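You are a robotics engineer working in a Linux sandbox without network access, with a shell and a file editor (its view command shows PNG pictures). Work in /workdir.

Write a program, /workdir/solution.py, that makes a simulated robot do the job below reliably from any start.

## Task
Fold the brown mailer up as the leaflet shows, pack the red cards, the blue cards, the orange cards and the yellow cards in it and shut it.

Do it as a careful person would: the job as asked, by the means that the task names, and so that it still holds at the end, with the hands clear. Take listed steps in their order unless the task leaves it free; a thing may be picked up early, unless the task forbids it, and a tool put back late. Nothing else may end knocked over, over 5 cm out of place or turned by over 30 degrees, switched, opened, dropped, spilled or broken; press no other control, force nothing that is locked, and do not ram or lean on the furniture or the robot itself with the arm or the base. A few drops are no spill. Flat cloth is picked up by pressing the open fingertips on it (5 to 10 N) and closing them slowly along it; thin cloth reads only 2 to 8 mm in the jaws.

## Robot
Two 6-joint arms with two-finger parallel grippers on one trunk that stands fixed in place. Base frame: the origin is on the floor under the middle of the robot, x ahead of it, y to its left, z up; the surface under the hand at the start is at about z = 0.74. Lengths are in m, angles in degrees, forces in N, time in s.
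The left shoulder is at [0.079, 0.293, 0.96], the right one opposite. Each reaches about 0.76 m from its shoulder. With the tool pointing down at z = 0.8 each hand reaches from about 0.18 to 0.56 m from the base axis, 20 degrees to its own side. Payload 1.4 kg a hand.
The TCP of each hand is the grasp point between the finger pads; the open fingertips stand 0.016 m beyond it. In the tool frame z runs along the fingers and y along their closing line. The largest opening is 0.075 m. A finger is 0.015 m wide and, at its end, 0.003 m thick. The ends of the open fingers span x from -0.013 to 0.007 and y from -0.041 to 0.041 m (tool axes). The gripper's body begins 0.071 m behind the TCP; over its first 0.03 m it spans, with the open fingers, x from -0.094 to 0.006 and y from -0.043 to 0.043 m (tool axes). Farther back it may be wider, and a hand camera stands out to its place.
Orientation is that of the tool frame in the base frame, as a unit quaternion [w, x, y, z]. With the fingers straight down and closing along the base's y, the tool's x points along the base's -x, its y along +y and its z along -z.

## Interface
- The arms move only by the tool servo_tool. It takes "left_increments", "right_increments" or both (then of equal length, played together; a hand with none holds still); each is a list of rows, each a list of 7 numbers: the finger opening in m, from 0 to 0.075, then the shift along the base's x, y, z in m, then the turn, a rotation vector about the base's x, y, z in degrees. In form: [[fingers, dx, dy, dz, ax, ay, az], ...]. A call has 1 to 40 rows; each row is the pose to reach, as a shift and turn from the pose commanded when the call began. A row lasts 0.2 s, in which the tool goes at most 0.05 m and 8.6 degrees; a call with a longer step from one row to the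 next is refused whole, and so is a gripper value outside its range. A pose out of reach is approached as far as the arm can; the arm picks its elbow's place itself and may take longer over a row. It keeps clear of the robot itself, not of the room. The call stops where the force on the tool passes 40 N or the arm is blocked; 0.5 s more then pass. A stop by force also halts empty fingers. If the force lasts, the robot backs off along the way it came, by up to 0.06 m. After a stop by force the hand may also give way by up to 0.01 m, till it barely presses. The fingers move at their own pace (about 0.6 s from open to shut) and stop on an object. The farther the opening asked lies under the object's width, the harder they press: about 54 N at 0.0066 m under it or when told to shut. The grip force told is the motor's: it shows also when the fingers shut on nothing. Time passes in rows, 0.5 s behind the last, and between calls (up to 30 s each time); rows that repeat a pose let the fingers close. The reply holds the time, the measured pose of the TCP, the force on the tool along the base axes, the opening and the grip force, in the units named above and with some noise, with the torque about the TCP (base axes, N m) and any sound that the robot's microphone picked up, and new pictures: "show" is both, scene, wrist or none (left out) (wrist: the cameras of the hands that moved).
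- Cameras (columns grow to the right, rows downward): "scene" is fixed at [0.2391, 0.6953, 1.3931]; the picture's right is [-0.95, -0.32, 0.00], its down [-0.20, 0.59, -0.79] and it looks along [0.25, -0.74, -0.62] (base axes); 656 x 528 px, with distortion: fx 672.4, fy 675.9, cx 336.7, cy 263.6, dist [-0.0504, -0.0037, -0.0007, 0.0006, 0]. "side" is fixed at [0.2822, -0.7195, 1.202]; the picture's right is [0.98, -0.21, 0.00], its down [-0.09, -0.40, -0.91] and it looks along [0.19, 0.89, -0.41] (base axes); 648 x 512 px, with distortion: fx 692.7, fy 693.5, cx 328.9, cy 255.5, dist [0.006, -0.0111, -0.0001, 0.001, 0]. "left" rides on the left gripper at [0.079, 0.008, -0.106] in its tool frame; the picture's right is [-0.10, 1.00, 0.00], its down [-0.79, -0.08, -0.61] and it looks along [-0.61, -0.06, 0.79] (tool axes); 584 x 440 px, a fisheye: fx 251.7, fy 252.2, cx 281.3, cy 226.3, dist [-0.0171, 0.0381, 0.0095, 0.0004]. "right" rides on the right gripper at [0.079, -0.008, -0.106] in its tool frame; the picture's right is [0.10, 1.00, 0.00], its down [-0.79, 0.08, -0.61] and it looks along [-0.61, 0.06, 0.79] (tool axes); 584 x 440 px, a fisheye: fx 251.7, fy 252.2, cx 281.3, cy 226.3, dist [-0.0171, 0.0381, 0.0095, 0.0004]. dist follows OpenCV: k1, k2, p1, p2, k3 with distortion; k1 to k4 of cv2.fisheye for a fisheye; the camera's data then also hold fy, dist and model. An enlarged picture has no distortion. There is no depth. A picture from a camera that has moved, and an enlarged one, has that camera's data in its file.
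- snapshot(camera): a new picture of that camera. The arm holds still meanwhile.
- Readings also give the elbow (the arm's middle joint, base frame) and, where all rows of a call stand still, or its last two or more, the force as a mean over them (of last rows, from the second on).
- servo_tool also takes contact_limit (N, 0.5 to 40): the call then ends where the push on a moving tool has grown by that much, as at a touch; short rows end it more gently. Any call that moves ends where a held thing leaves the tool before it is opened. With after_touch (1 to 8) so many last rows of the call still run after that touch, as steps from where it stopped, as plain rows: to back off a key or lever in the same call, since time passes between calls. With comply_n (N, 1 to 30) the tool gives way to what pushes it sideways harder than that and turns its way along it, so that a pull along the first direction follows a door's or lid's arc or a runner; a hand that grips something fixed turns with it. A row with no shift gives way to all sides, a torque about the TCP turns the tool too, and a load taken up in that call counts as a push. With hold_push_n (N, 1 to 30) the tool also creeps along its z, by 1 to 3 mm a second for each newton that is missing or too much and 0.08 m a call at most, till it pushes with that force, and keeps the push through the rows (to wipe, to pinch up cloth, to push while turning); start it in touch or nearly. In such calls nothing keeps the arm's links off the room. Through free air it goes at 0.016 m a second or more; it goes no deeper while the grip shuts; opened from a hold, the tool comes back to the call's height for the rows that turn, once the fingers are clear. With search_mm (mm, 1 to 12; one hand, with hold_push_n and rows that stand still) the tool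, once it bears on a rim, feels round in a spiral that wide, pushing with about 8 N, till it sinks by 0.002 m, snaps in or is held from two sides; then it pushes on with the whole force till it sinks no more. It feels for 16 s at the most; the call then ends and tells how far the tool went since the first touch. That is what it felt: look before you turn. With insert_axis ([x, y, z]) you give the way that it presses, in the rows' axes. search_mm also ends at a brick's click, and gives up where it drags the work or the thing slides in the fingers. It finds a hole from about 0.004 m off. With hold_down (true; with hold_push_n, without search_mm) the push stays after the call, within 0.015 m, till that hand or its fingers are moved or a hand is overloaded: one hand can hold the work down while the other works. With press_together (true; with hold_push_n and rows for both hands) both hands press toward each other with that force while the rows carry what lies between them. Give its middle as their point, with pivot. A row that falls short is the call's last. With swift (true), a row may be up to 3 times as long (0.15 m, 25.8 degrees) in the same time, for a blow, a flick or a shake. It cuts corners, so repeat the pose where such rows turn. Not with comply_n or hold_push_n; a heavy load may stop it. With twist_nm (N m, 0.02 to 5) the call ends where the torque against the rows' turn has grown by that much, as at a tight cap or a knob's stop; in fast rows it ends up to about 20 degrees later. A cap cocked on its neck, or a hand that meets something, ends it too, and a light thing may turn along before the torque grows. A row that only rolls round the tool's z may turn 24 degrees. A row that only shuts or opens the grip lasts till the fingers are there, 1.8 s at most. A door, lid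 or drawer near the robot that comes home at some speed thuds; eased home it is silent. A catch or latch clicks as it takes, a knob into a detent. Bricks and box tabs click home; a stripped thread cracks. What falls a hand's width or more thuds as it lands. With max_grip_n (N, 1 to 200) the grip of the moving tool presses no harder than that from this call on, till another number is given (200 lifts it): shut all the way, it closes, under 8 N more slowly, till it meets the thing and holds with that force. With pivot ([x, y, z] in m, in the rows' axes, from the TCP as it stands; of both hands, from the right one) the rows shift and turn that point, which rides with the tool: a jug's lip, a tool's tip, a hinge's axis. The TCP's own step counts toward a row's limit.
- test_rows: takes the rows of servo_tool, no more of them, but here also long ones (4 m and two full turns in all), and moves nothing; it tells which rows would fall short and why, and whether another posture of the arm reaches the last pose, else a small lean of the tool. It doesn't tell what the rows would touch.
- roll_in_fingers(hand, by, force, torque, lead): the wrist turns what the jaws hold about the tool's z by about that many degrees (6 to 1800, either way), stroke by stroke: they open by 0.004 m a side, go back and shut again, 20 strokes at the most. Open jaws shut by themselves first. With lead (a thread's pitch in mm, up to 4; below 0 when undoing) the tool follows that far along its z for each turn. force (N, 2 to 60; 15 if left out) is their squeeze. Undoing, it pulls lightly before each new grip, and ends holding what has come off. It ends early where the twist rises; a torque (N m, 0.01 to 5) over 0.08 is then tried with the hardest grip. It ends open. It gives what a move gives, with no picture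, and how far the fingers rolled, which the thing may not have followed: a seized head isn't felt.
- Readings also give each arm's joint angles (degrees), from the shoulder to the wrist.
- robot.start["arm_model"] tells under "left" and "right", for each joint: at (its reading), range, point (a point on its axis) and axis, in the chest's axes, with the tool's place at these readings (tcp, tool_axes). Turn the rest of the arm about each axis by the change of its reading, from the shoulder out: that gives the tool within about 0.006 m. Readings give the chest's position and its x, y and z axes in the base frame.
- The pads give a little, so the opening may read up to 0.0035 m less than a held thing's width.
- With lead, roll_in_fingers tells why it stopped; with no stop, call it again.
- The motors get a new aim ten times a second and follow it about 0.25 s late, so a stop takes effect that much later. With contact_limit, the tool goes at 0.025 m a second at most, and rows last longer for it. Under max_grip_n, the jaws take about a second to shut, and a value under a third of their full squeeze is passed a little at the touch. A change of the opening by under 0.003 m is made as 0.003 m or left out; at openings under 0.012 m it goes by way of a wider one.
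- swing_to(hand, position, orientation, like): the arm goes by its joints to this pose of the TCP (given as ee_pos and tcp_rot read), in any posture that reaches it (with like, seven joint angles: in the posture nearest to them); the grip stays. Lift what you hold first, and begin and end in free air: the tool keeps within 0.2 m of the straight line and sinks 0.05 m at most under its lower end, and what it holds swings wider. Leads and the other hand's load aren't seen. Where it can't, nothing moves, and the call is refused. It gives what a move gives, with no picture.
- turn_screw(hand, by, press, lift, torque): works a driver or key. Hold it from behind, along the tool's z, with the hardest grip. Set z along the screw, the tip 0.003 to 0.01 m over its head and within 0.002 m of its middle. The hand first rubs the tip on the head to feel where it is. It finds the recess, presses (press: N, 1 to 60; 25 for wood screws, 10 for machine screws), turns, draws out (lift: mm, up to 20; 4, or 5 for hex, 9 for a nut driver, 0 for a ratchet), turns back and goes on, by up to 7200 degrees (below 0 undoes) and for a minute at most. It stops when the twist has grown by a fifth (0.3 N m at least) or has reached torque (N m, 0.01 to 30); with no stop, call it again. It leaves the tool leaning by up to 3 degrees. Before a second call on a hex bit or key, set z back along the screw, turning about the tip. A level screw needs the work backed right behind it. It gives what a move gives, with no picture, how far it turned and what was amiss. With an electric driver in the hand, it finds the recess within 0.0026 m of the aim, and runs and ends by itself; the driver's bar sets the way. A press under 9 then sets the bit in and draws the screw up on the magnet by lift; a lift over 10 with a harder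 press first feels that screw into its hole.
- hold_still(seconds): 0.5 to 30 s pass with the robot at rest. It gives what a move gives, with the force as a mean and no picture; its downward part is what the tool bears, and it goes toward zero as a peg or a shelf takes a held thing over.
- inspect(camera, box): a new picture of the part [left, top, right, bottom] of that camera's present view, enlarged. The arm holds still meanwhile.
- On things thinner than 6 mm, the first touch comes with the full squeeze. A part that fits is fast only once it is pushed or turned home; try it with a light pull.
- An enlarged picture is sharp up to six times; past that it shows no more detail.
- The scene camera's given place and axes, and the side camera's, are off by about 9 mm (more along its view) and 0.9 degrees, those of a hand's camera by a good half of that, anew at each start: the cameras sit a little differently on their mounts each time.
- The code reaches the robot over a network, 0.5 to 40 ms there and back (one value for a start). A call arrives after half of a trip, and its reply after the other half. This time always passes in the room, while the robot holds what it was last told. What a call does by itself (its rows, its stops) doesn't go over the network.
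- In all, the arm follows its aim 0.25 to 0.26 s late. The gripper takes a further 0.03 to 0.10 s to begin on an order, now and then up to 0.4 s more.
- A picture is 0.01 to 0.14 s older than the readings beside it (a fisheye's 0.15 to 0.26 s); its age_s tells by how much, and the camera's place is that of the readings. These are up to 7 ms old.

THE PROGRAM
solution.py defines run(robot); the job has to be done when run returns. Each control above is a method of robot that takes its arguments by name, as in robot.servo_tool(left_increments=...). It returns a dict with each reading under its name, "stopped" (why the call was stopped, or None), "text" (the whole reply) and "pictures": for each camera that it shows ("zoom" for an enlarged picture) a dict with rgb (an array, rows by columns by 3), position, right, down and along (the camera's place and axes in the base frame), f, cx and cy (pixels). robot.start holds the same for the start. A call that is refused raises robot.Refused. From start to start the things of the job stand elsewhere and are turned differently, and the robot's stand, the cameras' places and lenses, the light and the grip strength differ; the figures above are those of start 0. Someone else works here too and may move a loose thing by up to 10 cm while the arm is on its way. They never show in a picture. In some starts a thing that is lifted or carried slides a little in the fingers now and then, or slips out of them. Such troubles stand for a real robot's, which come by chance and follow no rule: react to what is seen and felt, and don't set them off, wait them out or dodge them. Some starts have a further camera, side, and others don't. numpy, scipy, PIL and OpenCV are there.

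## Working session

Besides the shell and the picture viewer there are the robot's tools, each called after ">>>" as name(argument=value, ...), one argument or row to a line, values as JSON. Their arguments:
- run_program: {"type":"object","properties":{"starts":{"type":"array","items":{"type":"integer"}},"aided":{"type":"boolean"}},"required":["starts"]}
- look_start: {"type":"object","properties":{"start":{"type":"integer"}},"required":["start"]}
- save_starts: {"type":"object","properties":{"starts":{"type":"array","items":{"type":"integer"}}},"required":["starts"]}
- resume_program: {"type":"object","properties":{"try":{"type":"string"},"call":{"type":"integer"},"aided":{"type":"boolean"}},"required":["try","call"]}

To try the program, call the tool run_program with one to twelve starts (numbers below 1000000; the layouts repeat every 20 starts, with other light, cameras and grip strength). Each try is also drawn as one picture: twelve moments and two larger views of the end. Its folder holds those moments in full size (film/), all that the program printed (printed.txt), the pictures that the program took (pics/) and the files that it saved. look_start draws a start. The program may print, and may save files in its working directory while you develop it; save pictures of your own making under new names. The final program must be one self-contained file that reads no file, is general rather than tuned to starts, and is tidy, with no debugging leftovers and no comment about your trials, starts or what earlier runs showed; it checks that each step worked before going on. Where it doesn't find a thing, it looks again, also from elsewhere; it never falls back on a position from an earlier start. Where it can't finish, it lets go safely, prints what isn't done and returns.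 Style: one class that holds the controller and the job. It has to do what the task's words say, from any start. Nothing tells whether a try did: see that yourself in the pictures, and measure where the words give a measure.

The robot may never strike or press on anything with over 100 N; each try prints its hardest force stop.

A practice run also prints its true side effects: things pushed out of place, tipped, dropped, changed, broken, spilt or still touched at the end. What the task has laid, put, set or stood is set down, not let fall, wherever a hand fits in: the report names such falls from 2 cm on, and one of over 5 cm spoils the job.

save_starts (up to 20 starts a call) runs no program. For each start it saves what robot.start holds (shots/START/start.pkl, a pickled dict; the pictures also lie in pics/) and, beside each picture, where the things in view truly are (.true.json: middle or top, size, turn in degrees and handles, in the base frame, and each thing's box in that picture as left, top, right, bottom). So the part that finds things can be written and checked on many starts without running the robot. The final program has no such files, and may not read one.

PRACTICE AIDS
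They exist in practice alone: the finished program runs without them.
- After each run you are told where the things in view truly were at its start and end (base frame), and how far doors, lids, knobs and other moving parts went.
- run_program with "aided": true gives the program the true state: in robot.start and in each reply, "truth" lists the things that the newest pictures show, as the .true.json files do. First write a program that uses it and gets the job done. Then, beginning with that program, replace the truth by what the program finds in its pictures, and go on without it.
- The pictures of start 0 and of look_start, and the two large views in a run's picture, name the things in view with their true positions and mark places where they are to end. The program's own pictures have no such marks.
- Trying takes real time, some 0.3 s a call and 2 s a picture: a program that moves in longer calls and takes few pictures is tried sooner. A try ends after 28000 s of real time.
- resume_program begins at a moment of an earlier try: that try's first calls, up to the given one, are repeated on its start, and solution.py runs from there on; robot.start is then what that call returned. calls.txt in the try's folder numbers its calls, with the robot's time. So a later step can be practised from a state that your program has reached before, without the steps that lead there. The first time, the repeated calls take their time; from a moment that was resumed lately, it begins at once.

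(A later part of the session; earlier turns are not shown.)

```bash
cd /workdir && wc -l src/* && cat full.sh && cat b.sh && cat tmp/ed.py && cat src/00_head* src/08_class* src/10_arm*
```

```text
  169 src/00_head.py
  265 src/05_vision.py
    8 src/08_class.py
  194 src/10_arm.py
  146 src/20_look.py
  196 src/25_pack.py
  569 src/30_fold.py
  146 src/90_dev.py
    1 src/cfg.json
   10 src/x1.txt
 1704 total
#!/bin/bash
# full.sh truth [first step index] [last] [resume json]
python3 - "$@" <<'P'
import sys,json,subprocess
S=["j.find_blank()","j.survey(j.calibrate())","j.look()","@cal","j.arrange()","@arr","j.crease((\"wing\", LEFT), 83, partial(j.crease_wing, LEFT), 155)","@wing","j.crease_lid()","@lid","j.crease_walls()","@walls","j.crease_ears()","@ears","j.build_sides([RIGHT])","@side1","j.build_sides([LEFT])","@side2","j.pack_all()","@packed","j.close_box()","@end"]
a=sys.argv[1:]; cfg={}
if a[0]=='mock': S=["print(j.robot._r.tag);j.survey(0)"]+S[2:]
else: cfg['truth']=int(a[0])
if len(a)>1 and a[1]!='-': S=S[:S.index('@'+a[1])+1]
if len(a)>2: cfg['resume']=[[x.split(':')[0].replace('_','_start'),x.split(':')[1]] for x in a[2:]]
subprocess.run(['./b.sh',json.dumps({**cfg,'steps':S})])
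P
#!/bin/bash
# usage: b.sh 'json cfg'
cd /workdir/src && echo "$1" > cfg.json && cat [0-8]*.py 90_dev.py > ../solution.py && python3 -m py_compile ../solution.py
def sub(f,a,b,n=1):
    f={'F':'30_fold','A':'10_arm','P':'25_pack','L':'20_look','D':'90_dev','V':'05_vision','H':'00_head','C':'08_class'}.get(f,f); f='/workdir/src/%s.py'%f
    s=open(f).read(); assert s.count(a)>=1,(f,a); assert n==0 or s.count(a)==1,('many',a); open(f,'w').write(s.replace(a,b))
def between(f,a,b,new):
    f={'F':'30_fold','A':'10_arm','P':'25_pack','L':'20_look','D':'90_dev','V':'05_vision','H':'00_head','C':'08_class'}.get(f,f); f='/workdir/src/%s.py'%f
    s=open(f).read(); assert s.count(a)==1,(s.count(a),a); i=s.index(a); k=s.index(b,i+1) if b else len(s); open(f,'w').write(s[:i]+new+s[k:])
"""Folds a roll-end mailer, packs four packs of cards in it and shuts it.

Lengths are in mm and angles in degrees, except joint angles (radians). The mailer's frame has its
origin in the middle of the base panel, u toward the lid, v to the left and w up.
"""
import re
from collections import namedtuple
from contextlib import suppress
from functools import partial
from itertools import islice

import cv2
import numpy as np
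from scipy.optimize import least_squares, minimize
from scipy.spatial.transform import Rotation

LEFT, RIGHT = 1, -1
HAND = {LEFT: 'left', RIGHT: 'right'}
JOINTS = [0, 1, 3, 4, 5, 6]
U, V, W = np.eye(3)

SERVO_GIVE = np.radians([0.72, 0.72, 0.72, 5.3, 5.3, 5.3])  # per N m
DRIVE_GIVE = np.radians([0.0, 0.04, 0.14, 0.5, 0.5, 0.5])  # per N m, unseen by the encoders
JOINT_LAG = np.radians([0.12, 0.3, 0.25, 0.2, 0.23, 0.14])  # from friction
BACKLASH = np.radians([0.12, 0, 0, 0, 0, 0])
LINK_WEIGHT = 9.81 * np.array([0.2, 1.47, 0.98, 0.47, 0.40, 0.75])
TIP = np.array([-3.0, 0.0, 16.0])
CORNER = np.array([3.0, 0.0, 16.0])  # of the fingertip, on the camera's side
# Balls that hold the gripper's body and its camera: x, y, z in the tool's frame, and the radius.
BULK = np.array([(90, 0, -118, 18), (45, 0, -125, 8), (-44, 0, -105, 28), (-44, 0, -135, 28), (-88, 0, -66, 10),
                 (-3, 38, -85, 10), (-3, -38, -85, 10), (-78, 35, -88, 10), (-78, -35, -88, 10)], float)
JOINT_MARGIN = np.radians([6, 6, 20, 6, 6, 6])
HALF = 1.5  # half the card's thickness
COLOURS = 'red', 'blue', 'orange', 'yellow'
PACK = np.array([34, 22.5, 9])  # half of a pack's size
TILTS = 22, 30, 10, 37, 0, -12  # of the hand along a pack that it takes
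DRAG_TILTS = (0, 25, 0), (0, 42, 0), (0, 25, 70), (-35, 20, 90), (20, 52, 0), (-20, 52, 25)
PACKING_TILTS = 22, 28, 16  # of the hand, that keep it clear of the box's side walls
REACHES = 16, 12, 8, 6, 4, 3, 2, 2  # pixels searched for an edge, round by round
TABLE = 740.0
CELL = 4.0
GRID = np.stack(np.meshgrid(np.arange(80, 880, CELL), np.arange(-520, 520, CELL), TABLE, indexing='ij'), -1)[:, :, 0]

# Where a hand looks at the flat blank from: x, y, height, and how it leans out, ahead and swings.
LOOKOUTS = [(360, 230, 130, 40, 10, 0), (400, 160, 110, 0, -25, -55), (290, 0, 130, -15, -15, -55),
            (290, -30, 160, 0, 42, 0), (290, 150, 160, -25, 42, 0), (360, 160, 110, 55, 42, 30),
            (330, 80, 110, 0, -25, 115), (480, 80, 160, -15, 5, 115), (380, 120, 140, 0, 20, 80),
            (440, 230, 110, -25, 42, 60), (440, 270, 170, 0, 15, 0), (300, 290, 170, 0, 5, 0)]

View = namedtuple('View', 'picture maps eye play')
Way = namedtuple('Way', 'pose grip push at', defaults=[np.zeros(3), TIP])
Fit = namedtuple('Fit', 'score box angles')
Panel = namedtuple('Panel', 'parent axis point outline')


def sin(a):
    return np.sin(np.radians(a))


def cos(a):
    return np.cos(np.radians(a))


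def unit(v):
    return np.asarray(v, float) / np.linalg.norm(v)


def rot(v):
    return cv2.Rodrigues(np.asarray(v, float))[0]


def turn(axis, angle):
    return rot(np.asarray(axis) * np.radians(angle))


def rotvec(R):
    return Rotation.from_matrix(R).as_rotvec()


def pose(R, p):
    T = np.eye(4)
    T[:3, :3], T[:3, 3] = R, p
    return T


def inv(T):
    return pose(T[:3, :3].T, -T[:3, :3].T @ T[:3, 3])


def hinge(axis, point, radians):
    R = rot(np.asarray(axis) * radians)
    return pose(R, point - R @ point)


def apply(T, P):
    return np.asarray(P, float) @ T[:3, :3].T + T[:3, 3]


def blend(A, B, t):
    R = rot(t * rotvec(B[:3, :3] @ A[:3, :3].T)) @ A[:3, :3]
    return pose(R, A[:3, 3] + t * (B[:3, 3] - A[:3, 3]))


def lean(side, out=0.0, ahead=0.0, swing=0.0):
    """Fingers down and camera toward the robot; the wrist then leans `out` to its side, the fingers
    point `ahead`, and the camera swings outward about the upright."""
    return turn(W, -side * swing) @ turn(U, -side * out) @ turn(V, 180 - ahead)


def inside(outline, P):
    x, y = P[:, 0, None], P[:, 1, None]
    a, b = outline, np.roll(outline, -1, 0)
    cross = (b[:, 0] - a[:, 0]) * (y - a[:, 1]) / (b[:, 1] - a[:, 1] + 1e-12) + a[:, 0]
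    return (((a[:, 1] > y) != (b[:, 1] > y)) & (x < cross)).sum(1) % 2 == 1


def finger_points(grip, which=(1, -1)):
    """Points on the fingers' faces, in the tool's frame."""
    h = np.r_[np.arange(0, 40, 1.0), np.arange(40, 79, 3.0)][:, None]
    back = np.interp(h, [0, 48, 60, 66], [-9, -50, -72, -92])
    x = back + (3.5 - back) * np.linspace(0, 1, 7)
    thick = np.interp(h, [0, 26, 65], [2.5, 7, 23])
    faces = [np.broadcast_arrays(x, k * (grip / 2 + t), TIP[2] - h) for k in which for t in (0, thick)]
    return np.concatenate([np.stack(f, -1).reshape(-1, 3) for f in faces])


def blank_panels():
    panels = {}

    def add(name, parent, axis, point, outline):
        panels[name] = Panel(parent, axis, np.array(point, float), np.array(outline, float))

    def mirror(points):
        return [(u, -v) for u, v in points][::-1]

    notch = [(-121.7 + 11 * cos(a), 11 * sin(a)) for a in np.linspace(90, -90, 7)]
    corner = [(278 + 20 * cos(a), 57 + 20 * sin(a)) for a in np.linspace(0, 90, 5)] + [(246.6, 77)]
    ear = [(67.3, 90), (120, 90), (117, 126), (104, 148.7), (71, 148.7), (67.3, 145)]
    half = [(61.2, 158.1), (58.5, 213.2), (46, 213.2), (43.5, 216.6), (24, 216.6), (21.5, 213.2)]
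    wing = [(124, 82), (240, 82), (224, 130), (177, 130), (160, 122.3), (143, 111), (131, 98)]
    add('base', None, V, (0, 0, 0), [(-64, -93.3), (64, -93.3), (64, 93.3), (-64, 93.3)])
    add('front', 'base', V, (-64, 0, 0), [(-64, -90), (-64, 90), (-121.7, 90)] + notch + [(-121.7, -90)])
    add('back', 'base', -V, (64, 0, 0), [(64, -90), (122.3, -90), (122.3, 90), (64, 90)])
    add('lid', 'back', -V, (122.3, 0, 0), [(122.3, -82), (246.6, -82), (246.6, 82), (122.3, 82)])
    add('flap', 'lid', -V, (246.6, 0, 0), mirror(corner) + corner)
    for s in HAND:
        for name, parent, v, outline in (
                ('back ear', 'back', 90, ear),
                ('front ear', 'front', 90, [(-u, v) for u, v in ear][::-1]),
                ('outer', 'base', 93.3, [(-65.5, 93.3), (65.5, 93.3), (65.5, 151.3), (-65.5, 151.3)]),
                ('top', ('outer', s), 151.3, [(-61.5, 151.3), (61.5, 151.3), (61.2, 158.1), (-61.2, 158.1)]),
                ('inner', ('top', s), 158.1, half + [(-u, v) for u, v in half][::-1]),
                ('wing', 'lid', 82, wing)):
            add((name, s), parent, s * U, (0, s * v, 0), outline if s > 0 else mirror(outline))
    return panels


PANELS = blank_panels()
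BUILT = {**dict.fromkeys(list(PANELS)[1:], 90.0), 'lid': -72.0}


def panel_poses(angles):
    """Where each panel's flat coordinates lie in the mailer's frame, for these crease angles."""
    poses = {None: np.eye(4)}
    for name, p in PANELS.items():
        poses[name] = poses[p.parent] @ hinge(p.axis, p.point, np.radians(angles.get(name, 0)))
    return poses


class Setback(Exception):
    """A step did not work and trying again did not help."""


class Stopped(Setback):
    """A move ended before its last way point."""


class MailerPacker:
    def __init__(self, robot):
        self.robot = robot
        self.reading = robot.start
        self.arm = {s: self.load_arm(s) for s in HAND}
        self.mount = {s: inv(self.read_pose(s)) @ camera_pose(self.reading['pictures'][HAND[s]]) for s in HAND}
        self.trim = {s: np.zeros(12) for s in HAND}
        self.stand = np.eye(4)
        self.aim = {s: self.read_pose(s) for s in HAND}
        self.goal = {s: Way(self.tool(s), 1000 * self.reading[HAND[s] + '_grip_width'], np.zeros(3)) for s in HAND}
        self.drive = {s: (self.joints(s), np.zeros(6)) for s in HAND}
        self.box = np.eye(4)
        self.angles = {}
        self.locked = {}
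        self.packs = {}
        self.packed = {}
        self.heard = []

    # ---- Kinematics ----

    def load_arm(self, s):
        start = self.robot.start
        model = start['arm_model'][HAND[s]]
        chest = pose(np.array(start['chest axes']).T, 1000 * np.array(start['chest position']))
        axes = Rotation.from_matrix(np.array(model['tool_axes']).T).as_matrix()
        return dict(at=np.radians(model['at'])[JOINTS], range=np.radians(model['range'])[JOINTS],
                    point=apply(chest, 1000 * np.array(model['point'])[JOINTS]),
                    axis=np.array([unit(model['axis'][i]) for i in JOINTS]) @ chest[:3, :3].T,
                    tool=chest @ pose(axes, 1000 * np.array(model['tcp'])))

    def chain(self, s, q):
        """The tool's pose, and a point on and the axis of each joint."""
        arm, T, points, axes = self.arm[s], np.eye(4), [], []
        for point, axis, angle in zip(arm['point'], arm['axis'], q - arm['at']):
            points.append(T[:3, :3] @ point + T[:3, 3])
            axes.append(T[:3, :3] @ axis)
            T = T @ hinge(axis, point, angle)
        return T @ arm['tool'], np.array(points), np.array(axes)

    def solve(self, s, target, q):
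        """The joint angles near q that put the tool at the target, and whether they do."""
        q = np.array(q, float)
        for _ in range(50):
            T, points, axes = self.chain(s, q)
            error = np.r_[(target[:3, 3] - T[:3, 3]) / 1000, rotvec(target[:3, :3] @ T[:3, :3].T)]
            if np.abs(error).max() < 2e-5:
                break
            J = np.vstack([np.cross(axes, T[:3, 3] - points).T / 1000, axes.T])
            step = np.linalg.solve(J.T @ J + 1e-5 * np.eye(6), J.T @ error)
            q += step * min(1, 0.4 / np.abs(step).max())
        return q, np.abs(error).max() < 1e-3

    def weight_torque(self, s, q):
        T, P, axes = self.chain(s, q)
        centres = np.array([P[1], *(P[1:5] + P[2:6]) / 2, apply(T, [-35, 0, -100])])
        arms = np.array([LINK_WEIGHT[i:] @ (centres[i:] - P[i]) for i in range(6)]) / 1000
        return axes[:, 1] * arms[:, 0] - axes[:, 0] * arms[:, 1]

    def slack(self, s, q):
        """How far the joints truly lie from their readings."""
        return np.radians(self.trim[s][:6]) + DRIVE_GIVE * self.weight_torque(s, q)

    def read_pose(self, s):
        w, x, y, z = self.reading[HAND[s] + '_tcp_rot']
        return pose(Rotation.from_quat([x, y, z, w]).as_matrix(), 1000 * np.array(self.reading[HAND[s] + '_ee_pos']))

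    def joints(self, s):
        return self.solve(s, self.read_pose(s), np.radians(self.reading[HAND[s] + '_joint angles'])[JOINTS])[0]

    def tool(self, s):
        q = self.joints(s)
        return self.stand @ self.chain(s, q + self.slack(s, q))[0]

    def tip(self, s, point=TIP):
        return apply(inv(self.box) @ self.tool(s), point)

    def load(self, s):
        """The force with which the fingertips push, from how far the joints trail their aims."""
        q = self.joints(s)
        T, points, axes = self.chain(s, q)
        levers = np.cross(axes, apply(T, TIP) - points) / 1000
        weights = 1 / np.array([3, 3, 3, 1, 1, 1])
        torque = (self.solve(s, self.aim[s], q)[0] - self.drive[s][1] - q) / SERVO_GIVE
        return self.box[:3, :3].T @ np.linalg.lstsq(levers * weights[:, None], torque * weights, rcond=None)[0]

    def opening(self, s):
        return 1000 * self.reading[HAND[s] + '_grip_width']

    # ---- Motion ----

    def way(self, place, R, grip=0.0, point=TIP, push=(0, 0, 0)):
        """The tool's `point` at a place in the mailer's frame, pushing with a force in N."""
        return Way(self.box @ pose(R, place - R @ point), grip, self.box[:3, :3] @ push)

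    def shifted(self, way, shift=(0, 0, 0), grip=None, push=(0, 0, 0)):
        R = self.box[:3, :3]
        return Way(pose(way.pose[:3, :3], way.pose[:3, 3] + R @ shift), way.grip if grip is None else grip, R @ push, way.at)

    def command(self, s, way, q):
        """The pose to ask for so that the soft arm reaches the way point and pushes as it says."""
        q, _ = self.solve(s, inv(self.stand) @ way.pose, q)
        T, points, axes = self.chain(s, q)
        torque = np.cross(axes, apply(T, way.at) - points) @ way.push / 1000
        wanted = q - self.slack(s, q) + (SERVO_GIVE + DRIVE_GIVE) * torque
        last, lead = self.drive[s]
        self.drive[s] = wanted, np.clip(lead + 2 * (wanted - last), -JOINT_LAG, JOINT_LAG)
        return self.chain(s, sum(self.drive[s]))[0], q

    def move(self, paths, speed=120.0, rest=0, **options):
        """Runs the hands' way points side by side at a speed in mm/s."""
        paths = {s: [self.goal[s]] + (p if isinstance(p, list) else [p]) for s, p in paths.items()}
        rows = {s: [] for s in paths}
        q = {s: self.joints(s) for s in paths}
        for i in range(1, max(map(len, paths.values()))):
            legs = {s: (p[min(i - 1, len(p) - 1)], p[min(i, len(p) - 1)]) for s, p in paths.items()}
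            count = max(self.row_count(a, b, speed) for a, b in legs.values())
            for s, (a, b) in legs.items():
                for t in np.arange(1, count + 1) / count:
                    way = Way(blend(a.pose, b.pose, t), *(x + t * (y - x) for x, y in zip(a[1:], b[1:])))
                    aim, q[s] = self.command(s, way, q[s])
                    rows[s].append((aim, way.grip))
        for s in paths:
            rows[s] += rows[s][-1:] * rest
            self.goal[s] = paths[s][-1]
        self.play(rows, options)

    def settle(self, s, within=1.0):
        """Takes out what the hand lies off its way point, unless something holds it off."""
        def off():
            return np.linalg.norm(self.tip(s) - self.place(self.goal[s]))

        for _ in range(3):
            before, asked = off(), self.aim[s]
            if before < within:
                break
            self.drive[s] = self.joints(s), self.drive[s][1]
            self.aim[s] = reached = self.chain(s, sum(self.drive[s]))[0]
            self.move({s: self.goal[s]}, rest=1)
            self.note('settle', before, off()) if before > 2 else 0
            if off() > max(2, 0.7 * before):
                self.aim[s] = asked @ inv(reached) @ self.aim[s]
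                break

    @staticmethod
    def row_count(a, b, speed):
        shift = np.linalg.norm(b.pose[:3, 3] - a.pose[:3, 3]) + 2 * np.linalg.norm(b.push - a.push)
        angle = np.degrees(np.linalg.norm(rotvec(b.pose[:3, :3] @ a.pose[:3, :3].T)))
        return max(1, int(np.ceil(max(5 * shift / speed, angle / min(7, speed / 8), 1.5 * abs(b.grip - a.grip) / speed))))

    def play(self, rows, options):
        while any(rows.values()):
            rows, increments = self.limit_steps(rows), {}
            for s, path in rows.items():
                start, part = self.aim[s], path[:40]
                increments[HAND[s] + '_increments'] = [
                    np.r_[np.clip(grip, 0, 75) / 1000, (T[:3, 3] - start[:3, 3]) / 1000,
                          np.degrees(rotvec(T[:3, :3] @ start[:3, :3].T))].tolist() for T, grip in part]
                self.aim[s] = part[-1][0]
            self.reading = self.robot.servo_tool(**increments, **options)
            text, done = self.reading['text'], 40
            self.heard += re.findall('click', text)
            if self.reading['stopped']:
                idle = {s: self.aim[s] for s in HAND if s not in rows}
                self.aim = {s: self.read_pose(s) for s in HAND}
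                slip = re.search(r'row (\d+).*left the tool', text)
                if not slip:
                    self.goal = {s: Way(self.tool(s), self.goal[s].grip, np.zeros(3)) for s in HAND}
                    raise Stopped(self.reading['stopped'])
                done = max(1, int(slip[1])) - 1
                rows.update({s: [(T, self.goal[s].grip)] * len(rows[-s]) for s, T in idle.items()})
            elif 'short by' in text:
                self.aim.update({s: self.read_pose(s) for s in rows if re.search(rf'{HAND[s]} hand out of reach.*\b{len(part)} \(', text)})
            rows = {s: path[done:] for s, path in rows.items()}

    def limit_steps(self, rows):
        """Splits the rows that are longer than the robot takes."""
        last, split = {s: self.aim[s] for s in rows}, {s: [] for s in rows}
        for row in zip(*rows.values()):
            steps = [inv(last[s]) @ T for s, (T, _) in zip(rows, row)]
            count = int(max(max(np.linalg.norm(D[:3, 3]) / 45, np.linalg.norm(rotvec(D[:3, :3])) / 0.14) for D in steps)) + 1
            for s, (T, grip) in zip(rows, row):
                split[s] += [(blend(last[s], T, (i + 1) / count), grip) for i in range(count)]
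                last[s] = T
        return split

    def against(self, angles, panel, spot, R, grip=0.0, finger=(1, -1), gap=0.0):
        """The way point with the fingertip behind a spot of a panel's outer face, as deep as lets the
        finger just touch the panel."""
        T = panel_poses(angles)[panel]
        point = TIP + V * np.mean(finger) * grip / 2
        points = (finger_points(grip, finger) - point) @ R.T @ T[:3, :3] + [*spot, 0]
        depth = points[inside(PANELS[panel].outline, points), 2].max(initial=0)
        return self.way(apply(T, [*spot, -HALF - depth - gap]), R, grip, point)
```

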